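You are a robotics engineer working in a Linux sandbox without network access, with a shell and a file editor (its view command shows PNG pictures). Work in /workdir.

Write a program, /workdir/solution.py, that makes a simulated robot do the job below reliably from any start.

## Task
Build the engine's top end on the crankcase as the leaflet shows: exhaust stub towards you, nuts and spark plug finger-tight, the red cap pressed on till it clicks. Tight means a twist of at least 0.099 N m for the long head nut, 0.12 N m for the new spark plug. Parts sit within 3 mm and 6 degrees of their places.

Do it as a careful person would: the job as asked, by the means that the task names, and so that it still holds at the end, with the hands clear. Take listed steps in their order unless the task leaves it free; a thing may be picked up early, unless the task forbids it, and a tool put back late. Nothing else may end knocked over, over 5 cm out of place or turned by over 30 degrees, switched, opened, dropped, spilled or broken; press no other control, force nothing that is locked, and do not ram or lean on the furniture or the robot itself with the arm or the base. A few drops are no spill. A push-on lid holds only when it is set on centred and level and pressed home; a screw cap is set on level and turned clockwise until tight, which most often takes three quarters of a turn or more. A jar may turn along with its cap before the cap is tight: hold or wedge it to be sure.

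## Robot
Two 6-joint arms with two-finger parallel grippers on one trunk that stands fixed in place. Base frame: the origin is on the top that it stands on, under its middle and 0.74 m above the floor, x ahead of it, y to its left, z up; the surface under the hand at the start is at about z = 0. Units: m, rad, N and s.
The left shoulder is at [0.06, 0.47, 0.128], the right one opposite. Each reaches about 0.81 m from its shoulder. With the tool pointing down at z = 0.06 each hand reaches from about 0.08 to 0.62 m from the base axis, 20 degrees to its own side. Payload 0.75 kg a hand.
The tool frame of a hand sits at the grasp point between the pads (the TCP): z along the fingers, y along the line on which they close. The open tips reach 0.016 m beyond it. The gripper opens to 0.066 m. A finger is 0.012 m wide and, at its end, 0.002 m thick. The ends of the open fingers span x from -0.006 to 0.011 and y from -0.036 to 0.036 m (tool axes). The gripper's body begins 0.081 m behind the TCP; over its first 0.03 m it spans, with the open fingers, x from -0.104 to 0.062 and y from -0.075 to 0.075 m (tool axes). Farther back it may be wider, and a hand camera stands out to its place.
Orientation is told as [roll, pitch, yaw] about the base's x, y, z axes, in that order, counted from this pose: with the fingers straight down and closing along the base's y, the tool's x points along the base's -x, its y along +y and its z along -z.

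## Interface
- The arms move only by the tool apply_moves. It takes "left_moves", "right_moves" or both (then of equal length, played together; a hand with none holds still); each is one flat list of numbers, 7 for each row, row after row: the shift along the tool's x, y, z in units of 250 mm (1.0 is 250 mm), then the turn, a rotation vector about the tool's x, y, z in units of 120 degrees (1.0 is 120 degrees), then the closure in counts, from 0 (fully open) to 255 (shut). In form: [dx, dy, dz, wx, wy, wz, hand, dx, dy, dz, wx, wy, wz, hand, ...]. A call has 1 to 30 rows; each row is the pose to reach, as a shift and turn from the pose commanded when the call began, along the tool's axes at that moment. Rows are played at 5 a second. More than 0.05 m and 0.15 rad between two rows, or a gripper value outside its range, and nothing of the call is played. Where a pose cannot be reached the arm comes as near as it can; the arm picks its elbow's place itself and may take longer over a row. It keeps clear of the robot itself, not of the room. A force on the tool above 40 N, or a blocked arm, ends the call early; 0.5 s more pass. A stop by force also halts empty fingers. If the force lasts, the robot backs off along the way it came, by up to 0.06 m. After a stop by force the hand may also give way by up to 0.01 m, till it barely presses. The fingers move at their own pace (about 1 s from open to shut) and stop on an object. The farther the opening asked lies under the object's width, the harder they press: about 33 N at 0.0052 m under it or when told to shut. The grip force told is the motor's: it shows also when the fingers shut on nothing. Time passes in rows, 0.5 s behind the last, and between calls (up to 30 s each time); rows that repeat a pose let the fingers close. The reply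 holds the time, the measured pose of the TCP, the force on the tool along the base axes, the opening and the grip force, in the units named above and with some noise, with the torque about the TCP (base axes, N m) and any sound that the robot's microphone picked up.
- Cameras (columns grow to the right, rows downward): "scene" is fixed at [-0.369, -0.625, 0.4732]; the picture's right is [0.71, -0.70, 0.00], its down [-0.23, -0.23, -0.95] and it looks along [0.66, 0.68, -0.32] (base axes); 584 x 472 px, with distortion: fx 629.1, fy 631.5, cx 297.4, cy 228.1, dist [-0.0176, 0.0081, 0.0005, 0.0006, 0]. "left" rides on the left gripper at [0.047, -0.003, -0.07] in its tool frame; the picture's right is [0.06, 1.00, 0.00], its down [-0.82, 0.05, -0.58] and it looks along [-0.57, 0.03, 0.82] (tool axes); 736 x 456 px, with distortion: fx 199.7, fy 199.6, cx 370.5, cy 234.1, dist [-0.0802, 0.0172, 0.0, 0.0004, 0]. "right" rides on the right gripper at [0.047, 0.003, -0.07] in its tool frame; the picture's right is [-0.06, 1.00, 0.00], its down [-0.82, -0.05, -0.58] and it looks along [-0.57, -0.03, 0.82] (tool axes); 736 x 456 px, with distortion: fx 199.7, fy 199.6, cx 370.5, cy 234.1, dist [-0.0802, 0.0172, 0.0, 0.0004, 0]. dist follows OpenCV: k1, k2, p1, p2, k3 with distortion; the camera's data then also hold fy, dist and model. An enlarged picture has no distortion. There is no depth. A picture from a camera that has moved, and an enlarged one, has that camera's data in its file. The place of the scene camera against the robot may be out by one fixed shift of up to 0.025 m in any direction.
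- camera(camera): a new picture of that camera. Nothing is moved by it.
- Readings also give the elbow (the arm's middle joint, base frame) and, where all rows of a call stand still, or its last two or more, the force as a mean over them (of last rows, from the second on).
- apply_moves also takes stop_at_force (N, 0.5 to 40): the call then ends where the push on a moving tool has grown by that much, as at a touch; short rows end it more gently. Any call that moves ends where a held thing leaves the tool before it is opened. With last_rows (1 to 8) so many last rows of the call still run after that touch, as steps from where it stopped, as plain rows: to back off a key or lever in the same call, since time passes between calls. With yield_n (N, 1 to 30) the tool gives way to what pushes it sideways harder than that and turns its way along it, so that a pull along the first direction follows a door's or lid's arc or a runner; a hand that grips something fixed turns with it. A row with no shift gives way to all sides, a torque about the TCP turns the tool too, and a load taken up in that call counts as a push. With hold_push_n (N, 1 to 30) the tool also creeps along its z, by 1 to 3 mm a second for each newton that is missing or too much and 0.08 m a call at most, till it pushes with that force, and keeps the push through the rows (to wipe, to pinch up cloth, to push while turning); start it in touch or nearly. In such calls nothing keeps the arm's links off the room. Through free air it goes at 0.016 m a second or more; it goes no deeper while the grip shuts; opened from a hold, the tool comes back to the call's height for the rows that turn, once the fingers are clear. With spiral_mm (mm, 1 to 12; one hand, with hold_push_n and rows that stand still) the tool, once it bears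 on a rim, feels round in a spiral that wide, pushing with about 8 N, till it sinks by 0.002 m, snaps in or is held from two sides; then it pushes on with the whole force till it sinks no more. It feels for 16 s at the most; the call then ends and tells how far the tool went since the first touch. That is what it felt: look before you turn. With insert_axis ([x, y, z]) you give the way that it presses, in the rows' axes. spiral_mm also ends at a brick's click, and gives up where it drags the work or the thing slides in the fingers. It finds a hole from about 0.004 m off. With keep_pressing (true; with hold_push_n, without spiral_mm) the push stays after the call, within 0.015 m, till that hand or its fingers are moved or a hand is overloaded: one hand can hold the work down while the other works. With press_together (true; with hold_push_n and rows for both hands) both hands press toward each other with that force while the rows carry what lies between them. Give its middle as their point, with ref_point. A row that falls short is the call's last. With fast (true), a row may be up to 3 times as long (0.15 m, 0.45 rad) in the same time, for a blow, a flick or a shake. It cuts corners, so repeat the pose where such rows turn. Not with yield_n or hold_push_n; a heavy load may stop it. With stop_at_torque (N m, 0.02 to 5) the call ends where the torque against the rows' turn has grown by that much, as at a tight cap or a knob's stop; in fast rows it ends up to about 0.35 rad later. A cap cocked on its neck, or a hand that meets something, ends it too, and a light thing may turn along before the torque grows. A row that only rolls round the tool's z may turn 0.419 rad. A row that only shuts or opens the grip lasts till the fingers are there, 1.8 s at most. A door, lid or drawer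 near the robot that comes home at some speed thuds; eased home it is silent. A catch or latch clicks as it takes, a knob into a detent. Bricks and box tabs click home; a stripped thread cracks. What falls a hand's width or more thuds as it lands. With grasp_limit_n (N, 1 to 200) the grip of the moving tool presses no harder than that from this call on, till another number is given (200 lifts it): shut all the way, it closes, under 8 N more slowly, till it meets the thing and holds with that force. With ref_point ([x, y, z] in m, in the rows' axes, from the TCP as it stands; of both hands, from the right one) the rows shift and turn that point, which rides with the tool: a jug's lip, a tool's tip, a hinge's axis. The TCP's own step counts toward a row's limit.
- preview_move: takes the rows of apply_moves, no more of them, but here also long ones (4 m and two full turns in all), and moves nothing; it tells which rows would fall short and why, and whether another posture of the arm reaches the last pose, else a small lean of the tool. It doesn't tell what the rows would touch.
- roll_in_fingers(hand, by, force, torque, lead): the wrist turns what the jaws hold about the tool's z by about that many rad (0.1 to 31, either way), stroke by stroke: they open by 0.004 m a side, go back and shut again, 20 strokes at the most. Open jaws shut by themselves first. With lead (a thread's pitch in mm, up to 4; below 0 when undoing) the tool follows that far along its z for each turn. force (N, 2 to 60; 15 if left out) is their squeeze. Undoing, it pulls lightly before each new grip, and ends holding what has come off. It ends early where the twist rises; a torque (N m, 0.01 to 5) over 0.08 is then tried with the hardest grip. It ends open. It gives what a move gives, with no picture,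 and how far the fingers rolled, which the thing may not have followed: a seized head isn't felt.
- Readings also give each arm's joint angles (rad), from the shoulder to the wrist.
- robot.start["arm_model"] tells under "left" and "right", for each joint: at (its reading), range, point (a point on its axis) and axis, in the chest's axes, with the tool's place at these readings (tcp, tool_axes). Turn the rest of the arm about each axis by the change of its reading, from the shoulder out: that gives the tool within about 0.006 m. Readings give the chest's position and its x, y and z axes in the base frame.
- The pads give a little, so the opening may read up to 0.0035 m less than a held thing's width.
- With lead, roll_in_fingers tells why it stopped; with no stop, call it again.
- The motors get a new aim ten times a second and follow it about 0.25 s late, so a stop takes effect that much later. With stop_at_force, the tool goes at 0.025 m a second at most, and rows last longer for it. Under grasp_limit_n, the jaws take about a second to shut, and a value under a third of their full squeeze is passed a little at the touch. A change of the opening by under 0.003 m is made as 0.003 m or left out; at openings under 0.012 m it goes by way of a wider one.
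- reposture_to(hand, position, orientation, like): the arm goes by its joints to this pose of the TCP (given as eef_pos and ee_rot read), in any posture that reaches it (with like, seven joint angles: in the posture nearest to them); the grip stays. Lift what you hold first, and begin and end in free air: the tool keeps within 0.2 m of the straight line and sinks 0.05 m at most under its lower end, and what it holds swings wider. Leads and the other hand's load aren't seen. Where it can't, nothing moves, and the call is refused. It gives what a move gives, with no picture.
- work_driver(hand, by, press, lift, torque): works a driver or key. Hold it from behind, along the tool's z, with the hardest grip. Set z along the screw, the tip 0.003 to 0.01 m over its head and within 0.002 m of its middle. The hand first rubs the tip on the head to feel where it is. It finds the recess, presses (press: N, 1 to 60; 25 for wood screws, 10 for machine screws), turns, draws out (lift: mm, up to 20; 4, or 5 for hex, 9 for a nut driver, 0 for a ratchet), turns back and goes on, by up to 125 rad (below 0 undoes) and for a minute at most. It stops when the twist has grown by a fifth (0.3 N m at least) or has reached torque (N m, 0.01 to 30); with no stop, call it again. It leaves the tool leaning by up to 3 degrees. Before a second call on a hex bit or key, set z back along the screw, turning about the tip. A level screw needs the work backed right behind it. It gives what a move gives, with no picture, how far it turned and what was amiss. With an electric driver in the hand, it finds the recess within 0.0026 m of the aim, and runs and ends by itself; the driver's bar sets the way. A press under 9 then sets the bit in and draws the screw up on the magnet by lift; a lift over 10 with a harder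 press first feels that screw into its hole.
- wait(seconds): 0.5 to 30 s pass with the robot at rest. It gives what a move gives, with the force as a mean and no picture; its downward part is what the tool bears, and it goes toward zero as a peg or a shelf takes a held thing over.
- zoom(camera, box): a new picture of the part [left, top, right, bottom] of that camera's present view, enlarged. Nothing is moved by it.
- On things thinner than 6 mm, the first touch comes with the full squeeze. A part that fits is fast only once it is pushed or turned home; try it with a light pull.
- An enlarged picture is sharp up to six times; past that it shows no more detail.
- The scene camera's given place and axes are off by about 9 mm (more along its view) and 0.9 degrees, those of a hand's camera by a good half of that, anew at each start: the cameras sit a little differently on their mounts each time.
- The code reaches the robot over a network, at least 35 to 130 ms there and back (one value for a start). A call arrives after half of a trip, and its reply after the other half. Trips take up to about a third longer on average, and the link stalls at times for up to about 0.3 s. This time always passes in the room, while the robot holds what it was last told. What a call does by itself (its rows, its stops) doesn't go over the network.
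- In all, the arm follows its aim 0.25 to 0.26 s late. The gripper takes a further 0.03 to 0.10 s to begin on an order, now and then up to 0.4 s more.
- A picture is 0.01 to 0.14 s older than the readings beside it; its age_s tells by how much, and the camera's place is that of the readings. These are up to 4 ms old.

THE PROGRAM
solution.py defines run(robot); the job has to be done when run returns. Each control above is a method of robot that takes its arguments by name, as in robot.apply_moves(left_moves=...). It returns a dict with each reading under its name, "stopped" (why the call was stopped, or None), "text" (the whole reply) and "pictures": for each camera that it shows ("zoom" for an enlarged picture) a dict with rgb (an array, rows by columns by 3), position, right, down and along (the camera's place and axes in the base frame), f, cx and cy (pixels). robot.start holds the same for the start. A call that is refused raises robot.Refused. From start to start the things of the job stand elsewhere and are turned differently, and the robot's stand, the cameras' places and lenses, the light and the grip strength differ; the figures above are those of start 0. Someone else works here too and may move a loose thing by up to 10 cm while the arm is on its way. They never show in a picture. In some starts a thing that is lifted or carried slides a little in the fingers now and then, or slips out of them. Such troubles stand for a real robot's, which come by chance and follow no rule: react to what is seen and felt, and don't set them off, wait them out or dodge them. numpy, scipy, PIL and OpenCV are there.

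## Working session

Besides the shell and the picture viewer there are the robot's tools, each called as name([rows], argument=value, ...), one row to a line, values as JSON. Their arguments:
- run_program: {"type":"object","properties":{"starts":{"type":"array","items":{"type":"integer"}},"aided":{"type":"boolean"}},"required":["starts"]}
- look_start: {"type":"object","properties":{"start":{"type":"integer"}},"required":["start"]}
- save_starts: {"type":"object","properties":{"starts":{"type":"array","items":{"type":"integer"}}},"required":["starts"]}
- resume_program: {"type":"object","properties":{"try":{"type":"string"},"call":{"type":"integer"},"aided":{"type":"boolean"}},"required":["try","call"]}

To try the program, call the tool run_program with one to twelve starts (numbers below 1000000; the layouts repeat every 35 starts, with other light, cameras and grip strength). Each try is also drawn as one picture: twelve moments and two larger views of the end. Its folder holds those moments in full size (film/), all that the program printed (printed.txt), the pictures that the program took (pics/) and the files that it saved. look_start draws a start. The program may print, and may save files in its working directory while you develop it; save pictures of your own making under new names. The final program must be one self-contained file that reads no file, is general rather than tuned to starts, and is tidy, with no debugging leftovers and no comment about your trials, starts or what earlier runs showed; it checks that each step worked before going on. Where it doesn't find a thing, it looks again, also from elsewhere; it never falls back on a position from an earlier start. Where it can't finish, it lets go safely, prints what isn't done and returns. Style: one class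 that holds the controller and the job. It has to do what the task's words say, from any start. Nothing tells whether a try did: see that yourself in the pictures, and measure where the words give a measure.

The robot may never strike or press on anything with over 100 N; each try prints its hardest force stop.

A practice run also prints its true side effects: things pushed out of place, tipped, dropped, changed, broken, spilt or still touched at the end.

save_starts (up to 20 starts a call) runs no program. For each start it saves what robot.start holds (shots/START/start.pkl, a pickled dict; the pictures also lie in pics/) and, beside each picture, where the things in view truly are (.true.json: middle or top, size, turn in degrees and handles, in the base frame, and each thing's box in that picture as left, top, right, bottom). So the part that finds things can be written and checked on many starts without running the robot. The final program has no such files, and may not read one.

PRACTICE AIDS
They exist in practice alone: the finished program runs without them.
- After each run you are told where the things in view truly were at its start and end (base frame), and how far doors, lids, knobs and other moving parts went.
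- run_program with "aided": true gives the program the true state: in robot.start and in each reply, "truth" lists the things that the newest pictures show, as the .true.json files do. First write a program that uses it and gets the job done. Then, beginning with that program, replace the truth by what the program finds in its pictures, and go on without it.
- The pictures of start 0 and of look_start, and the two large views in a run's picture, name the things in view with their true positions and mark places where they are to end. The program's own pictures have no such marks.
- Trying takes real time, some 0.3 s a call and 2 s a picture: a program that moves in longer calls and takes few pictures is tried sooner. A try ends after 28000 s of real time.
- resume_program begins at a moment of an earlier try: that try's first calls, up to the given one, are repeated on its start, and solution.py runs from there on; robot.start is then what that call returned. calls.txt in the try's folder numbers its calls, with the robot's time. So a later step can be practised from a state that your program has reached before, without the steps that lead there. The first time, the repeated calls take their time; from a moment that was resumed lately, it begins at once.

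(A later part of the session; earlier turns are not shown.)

```bash
cd /workdir && cat build.sh && wc -l src/*.py && cat src/i_job.py
```

```text
#!/bin/bash
cd /workdir; cat src/*.py > core.py
   158 src/a_head.py
   249 src/b_shapes.py
   163 src/c_arm.py
   150 src/d_calib.py
    81 src/e_sight.py
   507 src/f_chart.py
   227 src/g_move.py
   345 src/h_hand.py
   426 src/i_job.py
  2306 total

    # ---- getting the parts onto the engine ----

    def lookout(self, hand, pose):
        """Joint readings in the free air near a pose from which the engine shows best past the hand and its load."""
        arm, top, options = self.arms[hand], self.top_end(), []
        for aside in [np.zeros(2), *circle(0.04)[::3], *circle(0.07)[::3]]:
            path = self.shaft(hand, shifted(pose, [*aside, 0]), self.opening(hand), arm.grip, strict=False)
            if path:
                view = self.view(hand, path[-1])
                tool = self.true_tool(hand, path[-1])
                view.fingers = fingers_of(tool, arm.width)
                shown = len(self.visible_edges(top, view, [thing(arm.held.kind, tool @ arm.grip.pose)], 4 * MM)[0])
                options.append((min(shown / 200, 1) - 4 * np.linalg.norm(aside) + 2 * min(path[-1][2] - EASY_ELBOW, 0), path[-1]))
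        if not options:
            raise Trouble(f"the {hand} arm does not get over the engine")
        return max(options, key=lambda option: option[0])[1]

    def line_up(self, hand, goal, entry):
        """Brings the held part just over where it meets the engine; tells the tool's pose for each height of the part."""
        arm = self.arms[hand]

        def tool_for(height):
            pose = engine @ frame([*goal[:2, 3], height], goal[:3, :3]) @ inverse(arm.grip.pose)
            return self.within_reach(hand, pose, arm.grip.pose[:3, 3])

        engine = self.engine.pose
        self.attempt(hand, tool_for(entry))
        self.travel(hand, self.lookout(hand, tool_for(entry + 3 * MM)))
        self.look_in_hand(hand)
        engine = self.sight_engine(hand, engine)
        self.descend(hand, tool_for(entry + 5 * MM))
        self.settle(hand, tool_for(entry + 3.5 * MM), arm.grip.pose[:3, 3], sideways=1 * MM, upwards=1.5 * MM, tries=3)
        self.look_in_hand(hand)
        if arm.held.kind not in LARGE:
            engine = nudged(engine, step_between(engine, self.sight_engine(hand, engine)) / 2)
        return tool_for

    def lower(self, hand, pose):
        """Lowers the held part by a short way in one step of the joints; tells how far from the pose it stays."""
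        foot = self.arms[hand].grip.pose[:3, 3]
        self.step_joints(hand, self.correction(hand, pose, foot, np.array([0.5, 0.5, 1, 12, 12, 12]) * MM)[1], False)
        self.check_hold(hand)
        miss = carry(self.tool(hand), foot) - carry(pose, foot)
        self.note("lowered", (miss * 1e3).round(1), self.reading[hand + "_ft_force"])
        return miss

    def is_past(self, hand, pose):
        """Whether a small part truly is lower than the tool would have it at a pose, and has not just given way in the fingers."""
        arm = self.arms[hand]
        if arm.held.kind not in ("dowel", "washer", "nut"):
            return True
        height = carry(pose, arm.grip.pose[:3, 3])[2]
        self.look_in_hand(hand)
        return arm.held.support > 0.28 and arm.held.pose[2, 3] < height

    def thread_on(self, hand, tool_for, entry):
        """Gets the held part past the height at which it meets the engine, trying round about where it bears on something."""
        arm = self.arms[hand]
        enough = FITTINGS[arm.held.kind].enough
        for k in range(9):
            aside = np.array([np.cos(2.4 * k), np.sin(2.4 * k), 0]) * 0.9 * MM * np.sqrt(k)
            if k:
                self.glide(hand, shifted(tool_for(entry + 7 * MM), aside))
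            if k in (1, 3, 6):
                self.look_in_hand(hand)
            if self.settle(hand, shifted(tool_for(entry + 2.7 * MM), aside), arm.grip.pose[:3, 3]) < 5:
                for depth in enough + np.array([3, 7]) * MM:
                    miss = self.lower(hand, shifted(tool_for(entry - depth), aside))
                    if (miss[2] < min(depth - enough, 5.5 * MM) and np.linalg.norm(miss[:2]) < 5 * MM
                            and self.is_past(hand, tool_for(entry - 2 * MM))):
                        return
        raise Trouble(f"the {arm.held.kind} does not go on")

    def put_on(self, step):
        """Fetches a step's part and leaves it on the engine; tells the hand, which is still round it."""
        fitting, height = FITTINGS[step.kind], step.seat[2] + step.clear
        goals = turned_about(self.engine.pose @ frame([*step.seat[:2], height]), fitting.alike)
        hand, goal = self.fetch(step.kind, goals, fitting.tilts, fitting.entry + 3 * MM - height)
        arm = self.arms[hand]
        if step.kind == "plug":
            goal = goal @ frame(axes=about_z(self.joints_for(hand, goal @ inverse(arm.grip.pose))[5] + STROKE - 0.2))
        goal = inverse(self.engine.pose) @ goal
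        tool_for = self.line_up(hand, goal, fitting.entry)
        self.thread_on(hand, tool_for, fitting.entry)
        self.heard = ""
        if step.kind == "plug":
            self.press(hand, tool_for(fitting.entry - 6 * MM), arm.grip.pose[:3, 3], 2)
            self.twist(hand, self.tool(hand), STROKE)
        elif not step.clear:
            for force in (6, 14, 20, 26, 32) if step.kind == "cap" else (4,):
                if not self.has_clicked():
                    self.press(hand, tool_for(height), arm.grip.pose[:3, 3], force)
        elif self.in_hand(hand).pose[2, 3] > height + 3 * MM:
            self.follow(hand, self.line_to(hand, tool_for(height)))
        self.check_hold(hand)
        step.part = self.let_go(hand)
        step.part.fixed = True
        if step.kind in TORQUES:
            step.part.pose = levelled(step.part.pose)
        else:
            step.part.pose = self.engine.pose @ frame(step.seat, goal[:3, :3])
        return hand

    # ---- pressing parts home ----

    def has_clicked(self):
        return "snap" in self.heard or "click" in self.heard

    def rings_stud(self, washer, picture, engine):
        """Whether a washer's brass, or the glare on it, shows all round its stud."""
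        ring = carry(washer.pose, COLOUR_RINGS["washer"] * MM)
        for blocker in [thing("studs", engine), *picture.fingers]:
            ring = ring[~hidden_by(blocker, picture.pose[:3, 3], ring, 1.5 * MM)]
        if len(ring) < 12:
            return False
        colours = sample(picture.rgb, project(picture, ring)[None])[0]
        warmth = (self.tint(colours) - self.arms[picture.hand].bench_tint) @ [1, -1]
        self.note("brass", np.mean((warmth > 0.24) | (colours.min(1) > 170)).round(2), warmth.max().round(2))
        return np.mean((warmth > 0.24) | (colours.min(1) > 170)) > 0.8 and self.has_own_colour(washer, [picture])

    def see_gasket(self, hand, kind, seat):
        """A gasket as it best fits a close-up: flat on its seat, or hanging on either dowel or on both."""
        picture = self.close_up(hand, carry(seat, SHAPES[kind].points), 5 * MM)
        slant = self.engine.pose[:3, :3] @ [0.06, 0.06, 0]
        rivals = [thing(kind, nudged(seat, np.r_[rise * MM * UP, side * slant])) for rise, side in ((0, 0), (7, 0), (4, 1), (4, -1))]
        for rival, tilt in zip(rivals, (0.3, 0.3, 1.5, 1.5)):
            rival.support = self.fit(rival, [picture], freedom([1, 1, 1], [tilt, tilt, 0.5]), 3 * MM, self.near(rival, picture))
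        self.note("gasket", [round(rival.support, 2) for rival in rivals])
        self.show(picture, [max(rivals, key=lambda rival: rival.support)])
        return max(rivals, key=lambda rival: rival.support)

    def heights_over_seat(self, hand, part, engine):
        """How far an arm sees a part's middle, or a gasket's dowel holes, above the seat; None where the part does not show."""
        seat = engine @ inverse(self.engine.pose) @ part.pose
        seen = thing(part.kind, shifted(seat, 1 * MM * UP))
        marks = middle_of(seen)[None]
        self.forget(part)
        if part.kind in GASKETS:
            seen = self.see_gasket(hand, part.kind, seat)
            marks = marks + np.pad(DOWEL_STUDS, ((0, 0), (0, 1))) @ engine[:3, :3].T * MM
            found = seen.support > GASKETS[part.kind]
        elif part.kind == "washer":
            picture = self.look_at(hand, seen, freedom([0.7, 0.7, 3], [3, 3, 0]), 4 * MM, (0, -5, -10))
            found = seen.support > 0.4 and self.rings_stud(seen, picture, engine)
        else:
            self.look_at(hand, seen, freedom([0.7, 0.7, 3], [1, 1, 6 if part.kind in TORQUES else 0.3]), 4 * MM, (0, -5))
            found = seen.support > (0.35 if part.kind in RODS else 0.25)
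        self.things.append(part)
        heights = (carry(seen.pose @ inverse(seat), marks) - marks)[:, 2]
        self.note("over seat", part.kind, found, *(heights * 1e3).round(1))
        return heights if found else None

    def check_seat(self, hand, step):
        """How far a step's part stands above its seat; the step is undone where two looks do not show it there."""
        for look in range(2):
            if look or hand is None:
                hand = self.hover_over(middle_of(step.part)[:2] - [0.05, 0])
            heights = self.heights_over_seat(hand, step.part, self.sight_engine(hand, self.engine.pose))
            if heights is not None:
                return heights
        self.forget(step.part)
        self.fallen, step.part = step.part, None
        raise Trouble(f"the {step.kind} is not in its place on the engine")

    def plan_touch(self, part, place, opening, bearings):
        """The arm and the pose that best bring the fingertips to a place on a part, their lowest point, and the free air over it."""
        options = []
        for tilt in (-38,) if place[2, 3] < PISTON_TOP * MM else (0, -15, 15, -28, -38, -50):
            tip = np.array([3.5 - 4 * np.sign(tilt), 0, 16]) * MM
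            for azimuth in bearings:
                pose = place @ frame(axes=about_z(azimuth) @ about_y(np.radians(tilt)) @ POINT_DOWN) @ frame(-tip)
                options += [(self.strain(hand, shifted(pose, -MM * UP), opening + 5 * MM, [part], 0.012) + abs(tilt) / 30, hand, pose, tip)
                            for hand in SIDE]
        for cost, hand, pose, tip in sorted(options, key=lambda option: option[0]):
            path = cost < np.inf and self.shaft(hand, shifted(pose, 10 * MM * UP), opening + 10 * MM, skip=[part])
            if path:
                self.note("touch", part.kind, hand, round(cost, 1), round(pose[2, 2], 2))
                return hand, pose, tip, path[-1]
        raise Trouble(f"no arm gets its fingertips to the {part.kind}")

    def tips_over(self, part, place, opening, bearings):
        """Brings fingertips just over a place on a part; tells the hand, its pose at the place, its lowest point and where it sees the engine."""
        hand, pose, tip, above = self.plan_touch(part, place, opening, bearings)
        self.attempt(hand, pose)
        self.set_opening(hand, opening + 10 * MM)
        self.travel(hand, above)
        engine = self.sight_engine(hand, self.engine.pose)
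        pose = engine @ inverse(self.engine.pose) @ pose
        self.glide(hand, shifted(pose, 12 * MM * UP))
        return hand, pose, tip, engine

    def press_home(self, part):
        """Presses a part home with the fingertips, again and again, till it is felt and seen or heard to be there."""
        opening, forces = PRESSINGS[part.kind][0] * MM, PRESSINGS[part.kind][1]
        top = part.pose @ frame(part.shape.edges[:, 2].max() * UP)
        hand, pose, tip, engine = self.tips_over(part, top, opening, BEARINGS[::6 if part.kind == "barrel" else 1])
        for count, force in enumerate(forces, 1):
            self.settle(hand, shifted(pose, 10 * MM * UP), tip)
            self.set_opening(hand, opening)
            short = self.press(hand, pose, tip, force)
            self.relax(hand)
            self.set_opening(hand, opening + 10 * MM)
            self.glide(hand, shifted(pose, 12 * MM * UP))
            heights = self.heights_over_seat(hand, part, engine)
            felt, seen = abs(short) < 2.2 * MM, heights is not None and heights.max() < 1.8 * MM
            if self.has_clicked() if part.kind == "cap" else (felt and seen or count == len(forces) and (felt or seen)):
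                return self.rise(hand)
        raise Trouble(f"the {part.kind} does not go home")

    def nudge_corner(self, step, stud):
        """Pushes the corner at which a gasket hangs on a dowel to and fro between the open fingertips, so that it drops."""
        place = self.engine.pose @ frame(step.seat + np.array([*stud, 4.2]) * MM, about_z(np.arctan2(stud[1], stud[0])))
        hand, pose, tip, _ = self.tips_over(step.part, place, 28 * MM, BEARINGS[[0, 1, 11, 12, 13, 23]])
        self.glide(hand, pose)
        for aside in (7.5, -7.5):
            self.settle(hand, pose, tip, sideways=1.5 * MM, tries=3)
            self.follow(hand, self.line_to(hand, pose @ frame([0, aside * MM, 0])) + self.line_to(hand, pose)[-1:], 0.05)
        self.rise(hand)

    def ease_down(self, step, heights):
        """Sees to it that a gasket lies flat, given how high it was seen at the dowels."""
        if heights.max() > 3 * MM:
            self.nudge_corner(step, DOWEL_STUDS[heights.argmax()])
            if self.check_seat(None, step).max() > 3 * MM:
                raise Trouble(f"the {step.kind} hangs on a dowel")

    # ---- screwing ----

    def twist(self, hand, pose, roll):
        """Turns the wrist to a roll while bearing down lightly at a pose; tells whether a rising torque stopped it."""
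        aim = self.aim_for(hand, self.joints_for(hand, shifted(pose, -3.5 * MM * UP)), 0)
        aim[5] = roll
        stopped = self.play(hand, self.rows_along(hand, [aim]), stop_at_torque=0.1)
        self.note("twist", round(roll - self.told_joints(hand)[5], 2), round(self.opening(hand) * 1e3, 1),
                  (step_between(pose, self.tool(hand))[:3] * 1e3).round(1), self.reading[hand + "_wrist_torque"][2], self.told_joints(hand)[[2, 4]].round(2))
        resisting, risen = bool(stopped) or abs(self.reading[hand + "_wrist_torque"][2]) > 0.15, (self.tool(hand) - pose)[2, 3]
        if risen > 1 * MM:
            self.press(hand, shifted(self.tool(hand), -risen * UP), [0, 0, 0], 3)
        return resisting

    def see_hexagon(self, hand, part):
        """Sees between the open fingers how high a nut or plug stands on its thread and how it is turned."""
        picture = self.close_up(hand, carry(part.pose, part.shape.points), 6 * MM)
        rivals = [thing(part.kind, shifted(pose, rise * MM * UP)) for rise in (0, -2.5, 2.5) for pose in turned_about(part.pose, 24)[:4]]
        for k, rival in enumerate(rivals):
            rival.support = self.fit(rival, [picture], freedom([1, 1, 1.5], [0, 0, 6]), 3 * MM, self.near(part, picture)) - 0.02 * (k > 0)
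        best = max(rivals, key=lambda rival: rival.support)
        self.note("hexagon", round(best.support, 2), rivals.index(best) if best is rivals[0] else "*", (carry(inverse(self.engine.pose), best.pose[:3, 3]) * 1e3).round(1),
                  round(step_between(part.pose, best.pose)[5], 2))
        self.show(picture, [best])
        if best.support > 0.3:
            part.pose = best.pose
        return best.support > 0.3

    def take_hold(self, hand, step, ahead, roll):
        """Closes the fingers on two flats of a part on its thread, with the wrist at a roll or just past it; tells the pose."""
        part = step.part
        station, depth, _ = HEXAGONS[part.kind]
        height = max(part.pose[2, 3] - 1 * MM * (1 + 2 * (part.kind == "nut")), self.engine.pose[2, 3] + step.seat[2] + 2 * MM * (part.kind == "nut"))
        level = frame([*part.pose[:2, 3], height + (station + depth) * MM], part.pose[:3, :3])
        poses = [pose @ frame(axes=POINT_DOWN) @ frame([-ahead, 0, 0]) for pose in turned_about(level, 6)]
        pose = min(poses, key=lambda pose: (self.joints_for(hand, pose)[5] - roll) % (2 * np.pi))
        pose = self.within_reach(hand, pose, [0, 0, depth * MM])
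        self.anchor(hand, self.aim_for(hand, self.joints_for(hand, pose), 0))
        self.settle(hand, pose, [0, 0, depth * MM], sideways=0.6 * MM, tries=5)
        self.set_opening(hand, 0)
        return pose

    def open_round(self, hand, part):
        self.relax(hand)
        self.set_opening(hand, (HEXAGONS[part.kind][2] + 10) * MM)

    def stroke(self, hand, step, way=1):
        """Turns a part on its thread as far as the wrist goes; tells whether it came up against something."""
        pose = self.take_hold(hand, step, 0.0, -STROKE - 0.1 if way > 0 else STROKE - 1)
        grip = inverse(self.tool(hand)) @ step.part.pose
        stopped = self.twist(hand, pose, way * STROKE)
        step.part.pose = frame(step.part.pose[:3, 3] - way * 0.8 * MM * UP * (not stopped), levelled(self.tool(hand) @ grip)[:3, :3])
        self.open_round(hand, step.part)
        return stopped

    def tighten(self, hand, step):
        """Turns a part on in small steps till the wrist feels its torque beyond the joint's own friction; tells whether it did."""
        middle = frame([3 * MM, 0, 0])
        pose = self.take_hold(hand, step, middle[0, 3], min(self.told_joints(hand)[5], 1.2) - 0.5)
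        torques, tight = [], False
        for angle in np.arange(0.04, 0.8, 0.04):
            goal = pose @ middle @ frame(axes=about_z(angle)) @ inverse(middle)
            self.play(hand, [self.aim_for(hand, self.joints_for(hand, goal), 0)] * 3)
            torques.append(self.reading[hand + "_wrist_torque"][2])
            tight = len(torques) > 2 and np.mean(torques[-3:]) > TORQUES[step.kind] + WRIST_FRICTION + 0.04 - 0.08 * angle
            if tight:
                break
        self.note("tighten", tight, torques, round(self.opening(hand) * 1e3, 1), self.heard)
        self.open_round(hand, step.part)
        return tight

    def screw_down(self, hand, step):
        """Turns a nut or plug that sits on its thread down to its seat and tight."""
        part = step.part
        if hand is None:
            option = self.plan(part, [part.pose], FITTINGS[part.kind].tilts)
            if option is None:
                raise Trouble(f"no arm gets at the {part.kind} to turn it")
            hand = option.hand
            self.set_opening(hand, option.grasp.opening)
            self.descend(hand, shifted(part.pose @ option.grasp.pose, 2 * MM * UP))
        resisting, unseen = False, 0
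        for count in range(18):
            unseen = 0 if self.see_hexagon(hand, part) else unseen + 1
            if unseen == 2:
                self.rise(hand)
                self.check_seat(hand, step)
                raise Trouble(f"the {part.kind} does not show between the fingers")
            if resisting or count > 10:
                if self.tighten(hand, step):
                    self.see_hexagon(hand, part)
                    if part.pose[2, 3] - self.engine.pose[2, 3] - step.seat[2] < 3.2 * MM:
                        return self.rise(hand)
                    self.stroke(hand, step, -1)
                self.see_hexagon(hand, part)
            resisting = self.stroke(hand, step)
        raise Trouble(f"the {part.kind} does not get tight")

    # ---- the job ----

    def make_fast(self, hand, step):
        """Sees to it that a part on the engine is home; the hand is the one still round it, or None."""
        if step.kind in TORQUES:
            return self.screw_down(hand, step)
        if hand is not None:
            self.rise(hand)
        if step.kind == "dowel" and hand is not None:
            return self.press_home(step.part)
        heights = self.check_seat(hand, step)
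        if step.kind in GASKETS:
            self.ease_down(step, heights)
        elif not self.has_clicked() if step.kind == "cap" else step.kind in PRESSINGS and heights.max() > 1.8 * MM:
            self.press_home(step.part)

    def follow_up_slip(self, step):
        """Sees whether a part that slipped has come to lie in its place; otherwise everything is looked over anew."""
        part, self.slipped = self.slipped, None
        seats = turned_about(self.engine.pose @ frame(step.seat), FITTINGS[step.kind].alike)
        seat = min(seats, key=lambda seat: np.linalg.norm(step_between(seat, part.pose)[3:]))
        if part.kind == step.kind and np.linalg.norm((part.pose - seat)[:2, 3]) < 0.012:
            step.part = thing(step.kind, shifted(seat, 5 * MM * UP * (step.kind in TORQUES)), fixed=True)
            self.things.append(step.part)
        else:
            self.fallen = part
            self.take_stock()

    def recover(self):
        """Gets both hands empty and into free air."""
        for hand, arm in self.arms.items():
            self.relax(hand)
            if not self.holds(hand):
                if arm.held is not None:
                    self.slipped = self.in_hand(hand)
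                arm.held = arm.grip = None
                if arm.closure == 255:
                    self.set_opening(hand, self.opening(hand) + 10 * MM)
            self.rise(hand)
        for hand, arm in self.arms.items():
            if arm.held is not None:
                self.put_back(hand)

    def persist(self, action, *arguments):
        """Tries an action up to eight times, clearing the hands between tries."""
        self.failed = []
        for attempt in range(8):
            try:
                self.trying = []
                if attempt:
                    self.recover()
                return action(*arguments)
            except (Trouble, self.robot.Refused) as trouble:
                self.note("TROUBLE", trouble)
                self.failed += self.trying
                if attempt == 7:
                    raise

    def get_ready(self):
        """Calibrates the arms and finds everything."""
        survey = self.survey()
        self.calibrate(survey)
        self.find_fixtures(survey)
        for hand in SIDE:
            self.relax(hand)
        close = self.inspect_bench()
        self.adjust_errors(survey + close, *self.match_patches(survey + close, 5), 0.0016)
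        self.find_fixtures(survey + close)
        self.take_stock(close)

    def do_step(self, step):
        if self.slipped is not None:
            self.follow_up_slip(step)
        if step.kind == "barrel" and step.part is None and self.fallen is None:
            self.clear_corners()
        self.make_fast(self.put_on(step) if step.part is None else None, step)

    def withdraw(self):
        self.recover()
        for hand in SIDE:
            self.park(hand)

    def build(self):
        """Does the leaflet's steps in their order, and ends with the hands clear."""
        steps = [Record(kind=kind, seat=np.array(seat) * MM, clear=clear * MM, part=None) for kind, seat, clear in STEPS]
        try:
            self.persist(self.get_ready)
            while steps:
                self.note("==== STEP", len(STEPS) - len(steps), steps[0].kind)
                self.persist(self.do_step, steps[0])
                steps.pop(0)
        except (Trouble, self.robot.Refused) as trouble:
            print(f"Stopped: {trouble}. Not done: {', '.join(step.kind for step in steps)}.")
        try:
            self.persist(self.withdraw)
        except (Trouble, self.robot.Refused) as trouble:
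            print(f"The hands could not be drawn back: {trouble}.")


def run(robot):
    EngineBuilder(robot).build()
```

```bash
cd /workdir && cat ed.py full.py dev.py solution.py && cat src/a_head.py
```

```text
def sub(p,a,b):
    p='/workdir/src/'+p;s=open(p).read();assert a in s,(p,a);open(p,'w').write(s.replace(a,b))
def between(p,a,b,new):
    p='/workdir/src/'+p;s=open(p).read();i=s.index(a);j=s.index(b,i) if b else len(s);open(p,'w').write(s[:i]+new+s[j:])
from dev import *
import resource
class Full(Dev):
    LIMIT=12000
    def get_ready(s):
        super().get_ready();s.checkpoint('ready')
    def do_step(s,step):
        s.nstep=getattr(s,'nstep',0)+1;s.step=step
        s.note('TRY',step.kind,'t',s.reading['t'],'real',round(time.time()-s.t0),'cpu',round(time.process_time()))
        s.checkpoint('t%d'%s.nstep)
        if time.time()-s.t0>s.LIMIT: raise RuntimeError('time')
        super().do_step(step)
def whole(robot):
    b=Full(robot)
    try: b.build()
    except Exception: b.note(traceback.format_exc());print('CRASH')
    b.robot.camera(camera='scene');b.note('END t',b.reading['t'],'real',round(time.time()-b.t0),'cpu',round(time.process_time()),'rss',resource.getrusage(0).ru_maxrss//1024);b.done()
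"""dev harness: logs calls/pictures, saves state for resume"""
import os; os.environ.setdefault('OMP_NUM_THREADS','1'); os.environ.setdefault('OPENBLAS_NUM_THREADS','1')
import pickle,time,copy,glob,traceback,numpy as np,cv2
cv2.setNumThreads(1)
from core import *
np.set_printoptions(precision=4,suppress=True,linewidth=200,legacy='1.25')
class Tap:
    def __init__(s,robot,base=0): s.r=robot;s.start=robot.start;s.Refused=robot.Refused;s.calls=[];s.n=base;s.f=open('calls_full.txt','w')
    def __getattr__(s,name):
        fn=getattr(s.r,name)
        def call(**k):
            s.n+=1;r=fn(**k)
            s.calls.append(dict(name=name,n=s.n,args=k,reply={x:y for x,y in r.items() if x!='pictures'}))
            extra=[l for l in r['text'].split('\n') if not l.startswith(('left_','right_','chest','t:','left joints','right joints'))]
            if name not in('camera','zoom'): print(s.n,name,{x:y for x,y in k.items() if not x.endswith('_moves')},r.get('t'),extra,file=s.f,flush=True)
            return r
        return call
class Dev(EngineBuilder):
    def __init__(s,robot,state=None):
        s.logf=open('log.txt','w');s.t0=time.time();s.npic=0;s.tag='';os.makedirs('p',exist_ok=True)
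        tap=Tap(robot)
        if state:
            d=pickle.load(open(state,'rb'));tap.n=d.pop('n');s.__dict__.update(d);s.robot=tap
            if 't' in robot.start: s.reading=robot.start
            if not hasattr(s,'things'):
                s.things=[thing("mast", frame())] + [thing("arm base", frame(shoulder_of(hand) * [1, 1, 0])) for hand in SIDE]
                for a in s.arms.values(): a.grip=None;a.lag=np.zeros((2,6))
            for t in s.things+[x for a in s.arms.values() for x in (a.held,a.grip) if x is not None]:
                if t.kind in SHAPES: t.shape=SHAPES[t.kind]
            s.resumed=True
        else: super().__init__(tap)
    def note(s,*a): print('[%d p%d]'%(s.robot.n,s.npic),*a,file=s.logf,flush=True)
    def picture(s,hand,box=None):
        p=super().picture(hand,box);s.npic+=1;p.id=s.npic;p.tag=s.tag;p.call=s.robot.n;p.tool=s.tool(hand);p.toldtool=s.told_pose(hand)
        m=copy.copy(p);m.rgb=None;pickle.dump(m,open('p/%04d.pkl'%s.npic,'wb'));return p
    def show(s,p,items):
        os.makedirs('o',exist_ok=True);cv2.imwrite('o/%04d.jpg'%p.id,label(overlay(s,p,items,[o for o in s.near(items[0],p) if not(o.fixed and items[0].kind=='studs')]),'%d %s'%(p.id,items[0].kind))[...,::-1])
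    def checkpoint(s,name):
        d={k:v for k,v in s.__dict__.items() if k not in('robot','logf','t0','npic','tag')};d['n']=s.robot.n
        d['reading']={k:v for k,v in s.reading.items() if k!='pictures'}
        pickle.dump(d,open('state_%s.pkl'%name,'wb'));s.note('CHECKPOINT',name,'call',s.robot.n)
    def done(s): pickle.dump(s.robot.calls,open('calls.pkl','wb'));s.note('done')
def pics(run,ids=None):
    """logged pictures of a run, by id"""
    F=sorted([f for f in glob.glob(f'/workdir/runs/{run}/pics/*.png')],key=lambda f:int(f.split('/')[-1].split('_')[0]))
    M=sorted(glob.glob(f'/workdir/runs/{run}/p/*.pkl'));F=[f for f in F if '/000_' not in f and 'scene' not in f];F=F[max(0,len(F)-len(M)):];out={}
    for i,(f,m) in enumerate(zip(F,M),1):
        if ids is None or i in ids:
            p=pickle.load(open(m,'rb'));p.rgb=cv2.imread(f)[...,::-1].copy();p.file=f;out[i]=p
    return out
class Off(EngineBuilder):
    """offline object from a checkpoint"""
    def __init__(s,run,name):
        s.__dict__.update(pickle.load(open(f'/workdir/runs/{run}/state_{name}.pkl','rb')))
    def note(s,*a): print(*a)
def grid(ims,cols,out,scale=1):
    h=max(i.shape[0] for i in ims);w=max(i.shape[1] for i in ims);M=np.zeros((h*((len(ims)+cols-1)//cols),w*cols,3),'u1')
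    for k,i in enumerate(ims): M[k//cols*h:k//cols*h+i.shape[0],k%cols*w:k%cols*w+i.shape[1]]=i if i.ndim==3 else i[...,None]
    if scale!=1: M=cv2.resize(M,None,fx=scale,fy=scale,interpolation=cv2.INTER_AREA if scale<1 else cv2.INTER_CUBIC)
    cv2.imwrite(out,M[...,::-1])
def label(im,t):
    im=im.copy();cv2.putText(im,str(t),(4,18),0,.6,(0,0,0),3);cv2.putText(im,str(t),(4,18),0,.6,(255,255,0),1);return im
def view_pose(b,hand,eye,target,down=0.0):
    """tool pose with the camera at eye, target along tool z (tilted by down)"""
    eye=np.array(eye,float);z=unit(np.array(target)-eye);best=None;q0=b.told_joints(hand)
    for r in np.radians(np.arange(0,360,10)):
        x=unit(np.cross([0.01,1,0.02],z));R=np.c_[x,np.cross(z,x),z]@about_z(r)@about_y(down)
        T=frame(eye-R@b.arms[hand].mount[:3,3],R);q=joints_at(hand,T)
        bad=np.linalg.norm(tool_at(hand,q)[:3,3]-T[:3,3])*1000+100*np.maximum(0,np.maximum(q-JOINT_HIGH,JOINT_LOW-q)).sum()
        low=min(carry(T,[[-.104,.04,-.09],[-.104,-.04,-.09],[.062,0,-.09],[0,.075,-.09],[0,-.075,-.09],[0,0,.016]])[:,2])
        c=bad+.05*abs(q[5])+50*max(0,.05-low)
        if best is None or c<best[0]: best=(c,T)
    return best
def ray(p,uv):
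    d=np.array([(uv[0]-p.cx)/p.fx,(uv[1]-p.cy)/p.fy,1.])
    if p.dist is not None: d[:2]=cv2.undistortPoints(np.array([[uv]],float),np.array([[p.fx,0,p.cx],[0,p.fy,p.cy],[0,0,1]]),np.array(p.dist,float))[0,0]
    return p.pose[:3,3],unit(p.pose[:3,:3]@d)
def tri(obs):
    A=0;B=0;R=[ray(p,uv) for p,uv in obs]
    for o,d in R: M=np.eye(3)-np.outer(d,d);A=A+M;B=B+M@o
    X=np.linalg.solve(A,B);return X,np.array([1e3*np.linalg.norm(np.cross(X-o,d)) for o,d in R]).round(2)
def rect(p,T,half,ppm=6,step=10):
    """picture warped on the xy plane of T; half in mm (x right, y up), grid every step mm"""
    hx,hy=(half,half) if np.isscalar(half) else half
    x,y=np.meshgrid(np.arange(-hx*ppm,hx*ppm+1)/ppm,np.arange(hy*ppm,-hy*ppm-1,-1)/ppm)
    im=sample(p.rgb,project(p,carry(T,np.stack([x,y,0*x],-1)*MM)));o=im.copy()
    for v in range(-(hx//step)*step,hx+1,step): cv2.line(o,(int((v+hx)*ppm),0),(int((v+hx)*ppm),9999),(0,255,255) if v else (255,0,255),1);cv2.putText(im,str(v),(int((v+hx)*ppm)+1,10),0,.35,(255,255,0),1)
    for v in range(-(hy//step)*step,hy+1,step): cv2.line(o,(0,int((hy-v)*ppm)),(9999,int((hy-v)*ppm)),(0,255,255) if v else (255,0,255),1);cv2.putText(im,str(v),(0,int((hy-v)*ppm)-1),0,.35,(255,255,0),1)
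    return cv2.addWeighted(im,.65,o,.35,0)
def surveyed(run):
    b=Off(run,'calib');S=list(pics(run,range(1,31)).values())
    for p,T in zip(S,pickle.load(open(f'/workdir/runs/{run}/poses.pkl','rb'))):
        p.pose=T;p.fingers=fingers_of(b.true_tool(p.hand,p.joints),.066)
    return b,S
def overlay(b,p,items,others=(),zoom=1,crop=None):
    im=cv2.resize(p.rgb,None,fx=zoom,fy=zoom,interpolation=cv2.INTER_CUBIC);U=[]
    for it in items:
        uv=(project(p,b.visible_edges(it,p,[o for o in others if o is not it],.001)[0])+.5)*zoom-.5;U.append(uv)
        for u in uv: cv2.circle(im,tuple((u*16).round().astype(int)),22,(255,0,255),-1,cv2.LINE_AA,4)
    U=np.concatenate(U)
    if crop and len(U):
        c=(U.min(0)+U.max(0))/2;h=max(np.ptp(U,axis=0).max()*.65,20);k=crop/2/h
        im=cv2.warpAffine(im,np.array([[k,0,crop/2-k*c[0]],[0,k,crop/2-k*c[1]]]),(crop,crop),flags=cv2.INTER_LINEAR)
    return im

def sheet(run,ids,cols=3,scale=.6,out='/workdir/v/a.png'):
    P=pics(run,ids);ims=[]
    for i in ids:
        f=f'/workdir/runs/{run}/o/%04d.jpg'%i
        if os.path.exists(f): ims.append(cv2.imread(f)[...,::-1])
        elif i in P: ims.append(label(P[i].rgb,i))
    grid(ims,cols,out,scale)
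def inspected(s):
    run=f'021_start{s}';b=Off(run,'calib');P=list(pics(run,range(31,60)).values());T,b.arms,b.things=pickle.load(open(f'/workdir/v/adj{s}.pkl','rb'))
    for p,t in zip(P,T): p.pose=t;p.fingers=fingers_of(b.true_tool(p.hand,p.joints),.066)
    for t in b.things: t.shape=SHAPES[t.kind]
    b.engine=b.things[-1];return b,P
import sys
sys.path.insert(0, '/workdir')
from exp import whole
def run(robot):
    whole(robot)
"""Builds the top end of a two-stroke engine on its crankcase with two arms."""
from types import SimpleNamespace as Record

import cv2
import numpy as np
import scipy.sparse.linalg
from scipy import sparse
from scipy.spatial.transform import Rotation

MM = 0.001
UP = np.array([0.0, 0.0, 1.0])
POINT_DOWN = np.diag([-1.0, 1.0, -1.0])
SIDE = {"left": 1.0, "right": -1.0}
BENCH_AREA = (-0.06, 0.68, -0.50, 0.60)
STEEL_TINT = np.array([0.21, 0.14])
OTHER = {"left": "right", "right": "left"}

# The arm: link lengths, joint ranges and the slack that friction leaves in each joint.
UPPER_ARM = np.array([0.06, 0.0, 0.3])
FOREARM = 0.3
HAND = 0.2
JOINT_LOW = np.array([-3.0, -1.75, 0.42, -2.95, 0.2, -2.97])
JOINT_HIGH = np.array([3.0, 1.18, 3.0, 2.95, 2.16, 2.97])
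JOINT_BAND = np.array([[-4, -2, -15, -4.5, -7, -5], [3.5, 10, 7, 3.5, 6, 6]]) * MM
JOINT_BAND_BY_OUTREACH = np.array([[0, -0.092, 0, 0, 0, 0], [0, -0.035, 0, 0, 0, 0]])
JOINT_STIFFNESS = np.array([130, 263, 350, 68, 250, 20])
EASY_ELBOW = 0.85
STROKE = 2.8
WRIST_FRICTION = 0.08
FULL_OPENING = 0.066
TRAVEL_GAP = 0.012
TRAVEL_FLOOR = 0.07
BRUSH = 0.002
# How far an arm may differ from its drawing: joint offsets, camera mount, sag, shift and tilt of its base.
ERROR_SPREAD = np.array([0.03] * 6 + [0.006] * 3 + [0.009] * 3 + [0.004] * 3 + [0.002] * 3 + [0.006] * 2)


class Trouble(Exception):
    """A step did not work out."""


def unit(v):
    v = np.asarray(v, float)
    return v / np.maximum(np.linalg.norm(v, axis=-1, keepdims=True), 1e-12)


def turn(vector):
    return cv2.Rodrigues(np.asarray(vector, float))[0]


def turn_of(matrix):
    return Rotation.from_matrix(matrix).as_rotvec()


def about_y(angle):
    c, s = np.cos(angle), np.sin(angle)
    return np.array([[c, 0, s], [0, 1.0, 0], [-s, 0, c]])


def about_z(angle):
    c, s = np.cos(angle), np.sin(angle)
    return np.array([[c, -s, 0], [s, c, 0], [0, 0, 1.0]])


def frame(position=(0, 0, 0), axes=None):
    pose = np.eye(4)
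    pose[:3, 3] = position
    if axes is not None:
        pose[:3, :3] = axes
    return pose


def inverse(pose):
    return frame(-pose[:3, :3].T @ pose[:3, 3], pose[:3, :3].T)


def carry(pose, points):
    """Points given in the frame `pose`, told in the frame that `pose` is given in."""
    return np.asarray(points) @ pose[:3, :3].T + pose[:3, 3]


def nudged(pose, step):
    """The pose shifted by step[:3] and turned about its own origin by step[3:], in outer axes."""
    return frame(pose[:3, 3] + step[:3], turn(step[3:]) @ pose[:3, :3])


def shifted(pose, shift):
    return frame(pose[:3, 3] + shift, pose[:3, :3])


def levelled(pose):
    return frame(pose[:3, 3], about_z(np.arctan2(pose[1, 0], pose[0, 0])))


def step_between(start, end):
    return np.r_[end[:3, 3] - start[:3, 3], turn_of(end[:3, :3] @ start[:3, :3].T)]


def freedom(shifts, turns, axes=np.eye(3)):
    """How far a pose may be off, as columns of steps: millimetres along the axes, degrees about them."""
    return np.kron(np.eye(2), axes) * np.r_[np.array(shifts) * MM, np.radians(turns)]


def shoulder_of(hand):
    return np.array([0.06, 0.47 * SIDE[hand], 0.128])


def linkage(hand, q):
    """The tool's pose, the elbow and the wrist at the joint angles q."""
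    upper = about_z(q[0]) @ about_y(q[1])
    elbow = shoulder_of(hand) + upper @ UPPER_ARM
    fore = upper @ about_y(q[2])
    wrist = elbow + fore[:, 2] * FOREARM
    axes = fore @ about_z(q[3]) @ about_y(q[4]) @ about_z(q[5])
    return frame(wrist + axes[:, 2] * HAND, axes), elbow, wrist


def tool_at(hand, q):
    return linkage(hand, q)[0]


def joints_at(hand, pose):
    """Joint angles for a tool pose, elbow up; beyond reach, the arm is stretched towards it."""
    w = pose[:3, 3] - pose[:3, 2] * HAND - shoulder_of(hand)
    upper, crook = np.linalg.norm(UPPER_ARM), np.arctan2(UPPER_ARM[0], UPPER_ARM[2])
    bend = np.arccos(np.clip((w @ w - upper ** 2 - FOREARM ** 2) / (2 * upper * FOREARM), -1, 1))
    heading = np.arctan2(w[1], w[0])
    lean = (np.arctan2(np.hypot(w[0], w[1]), w[2]) - crook
            - np.arctan2(FOREARM * np.sin(bend), upper + FOREARM * np.cos(bend)))
    rest = (about_z(heading) @ about_y(lean + bend + crook)).T @ pose[:3, :3]
    return np.array([heading, lean, bend + crook, np.arctan2(rest[1, 2], rest[0, 2]),
                     np.arccos(np.clip(rest[2, 2], -1, 1)), np.arctan2(rest[2, 1], -rest[2, 0])])


def project(picture, points):
    """Pixels at which points of the base frame show in a picture."""
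    local = (points - picture.pose[:3, 3]) @ picture.pose[:3, :3]
    depth = np.maximum(local[..., 2], 1e-3)
    u, v = local[..., 0] / depth, local[..., 1] / depth
    if picture.dist is not None:
        k1, k2, p1, p2, _ = picture.dist
        r2 = np.minimum(u * u + v * v, 1e3)
        radial = 1 + k1 * r2 + k2 * r2 * r2
        u, v = (u * radial + 2 * p1 * u * v + p2 * (r2 + 2 * u * u),
                v * radial + p1 * (r2 + 2 * v * v) + 2 * p2 * u * v)
    return np.stack([u * picture.fx + picture.cx, v * picture.fy + picture.cy], -1)


def sample(image, pixels, border=cv2.BORDER_CONSTANT):
    pixels = np.clip(pixels, -1e4, 1e4).astype(np.float32)
    return cv2.remap(image, pixels[..., 0], pixels[..., 1], cv2.INTER_LINEAR, borderMode=border)


def peak_offset(before, peak, after):
    """Where between three samples a parabola through them peaks."""
    return 0.5 * (before - after) / np.minimum(before - 2 * peak + after, -1e-9)
```

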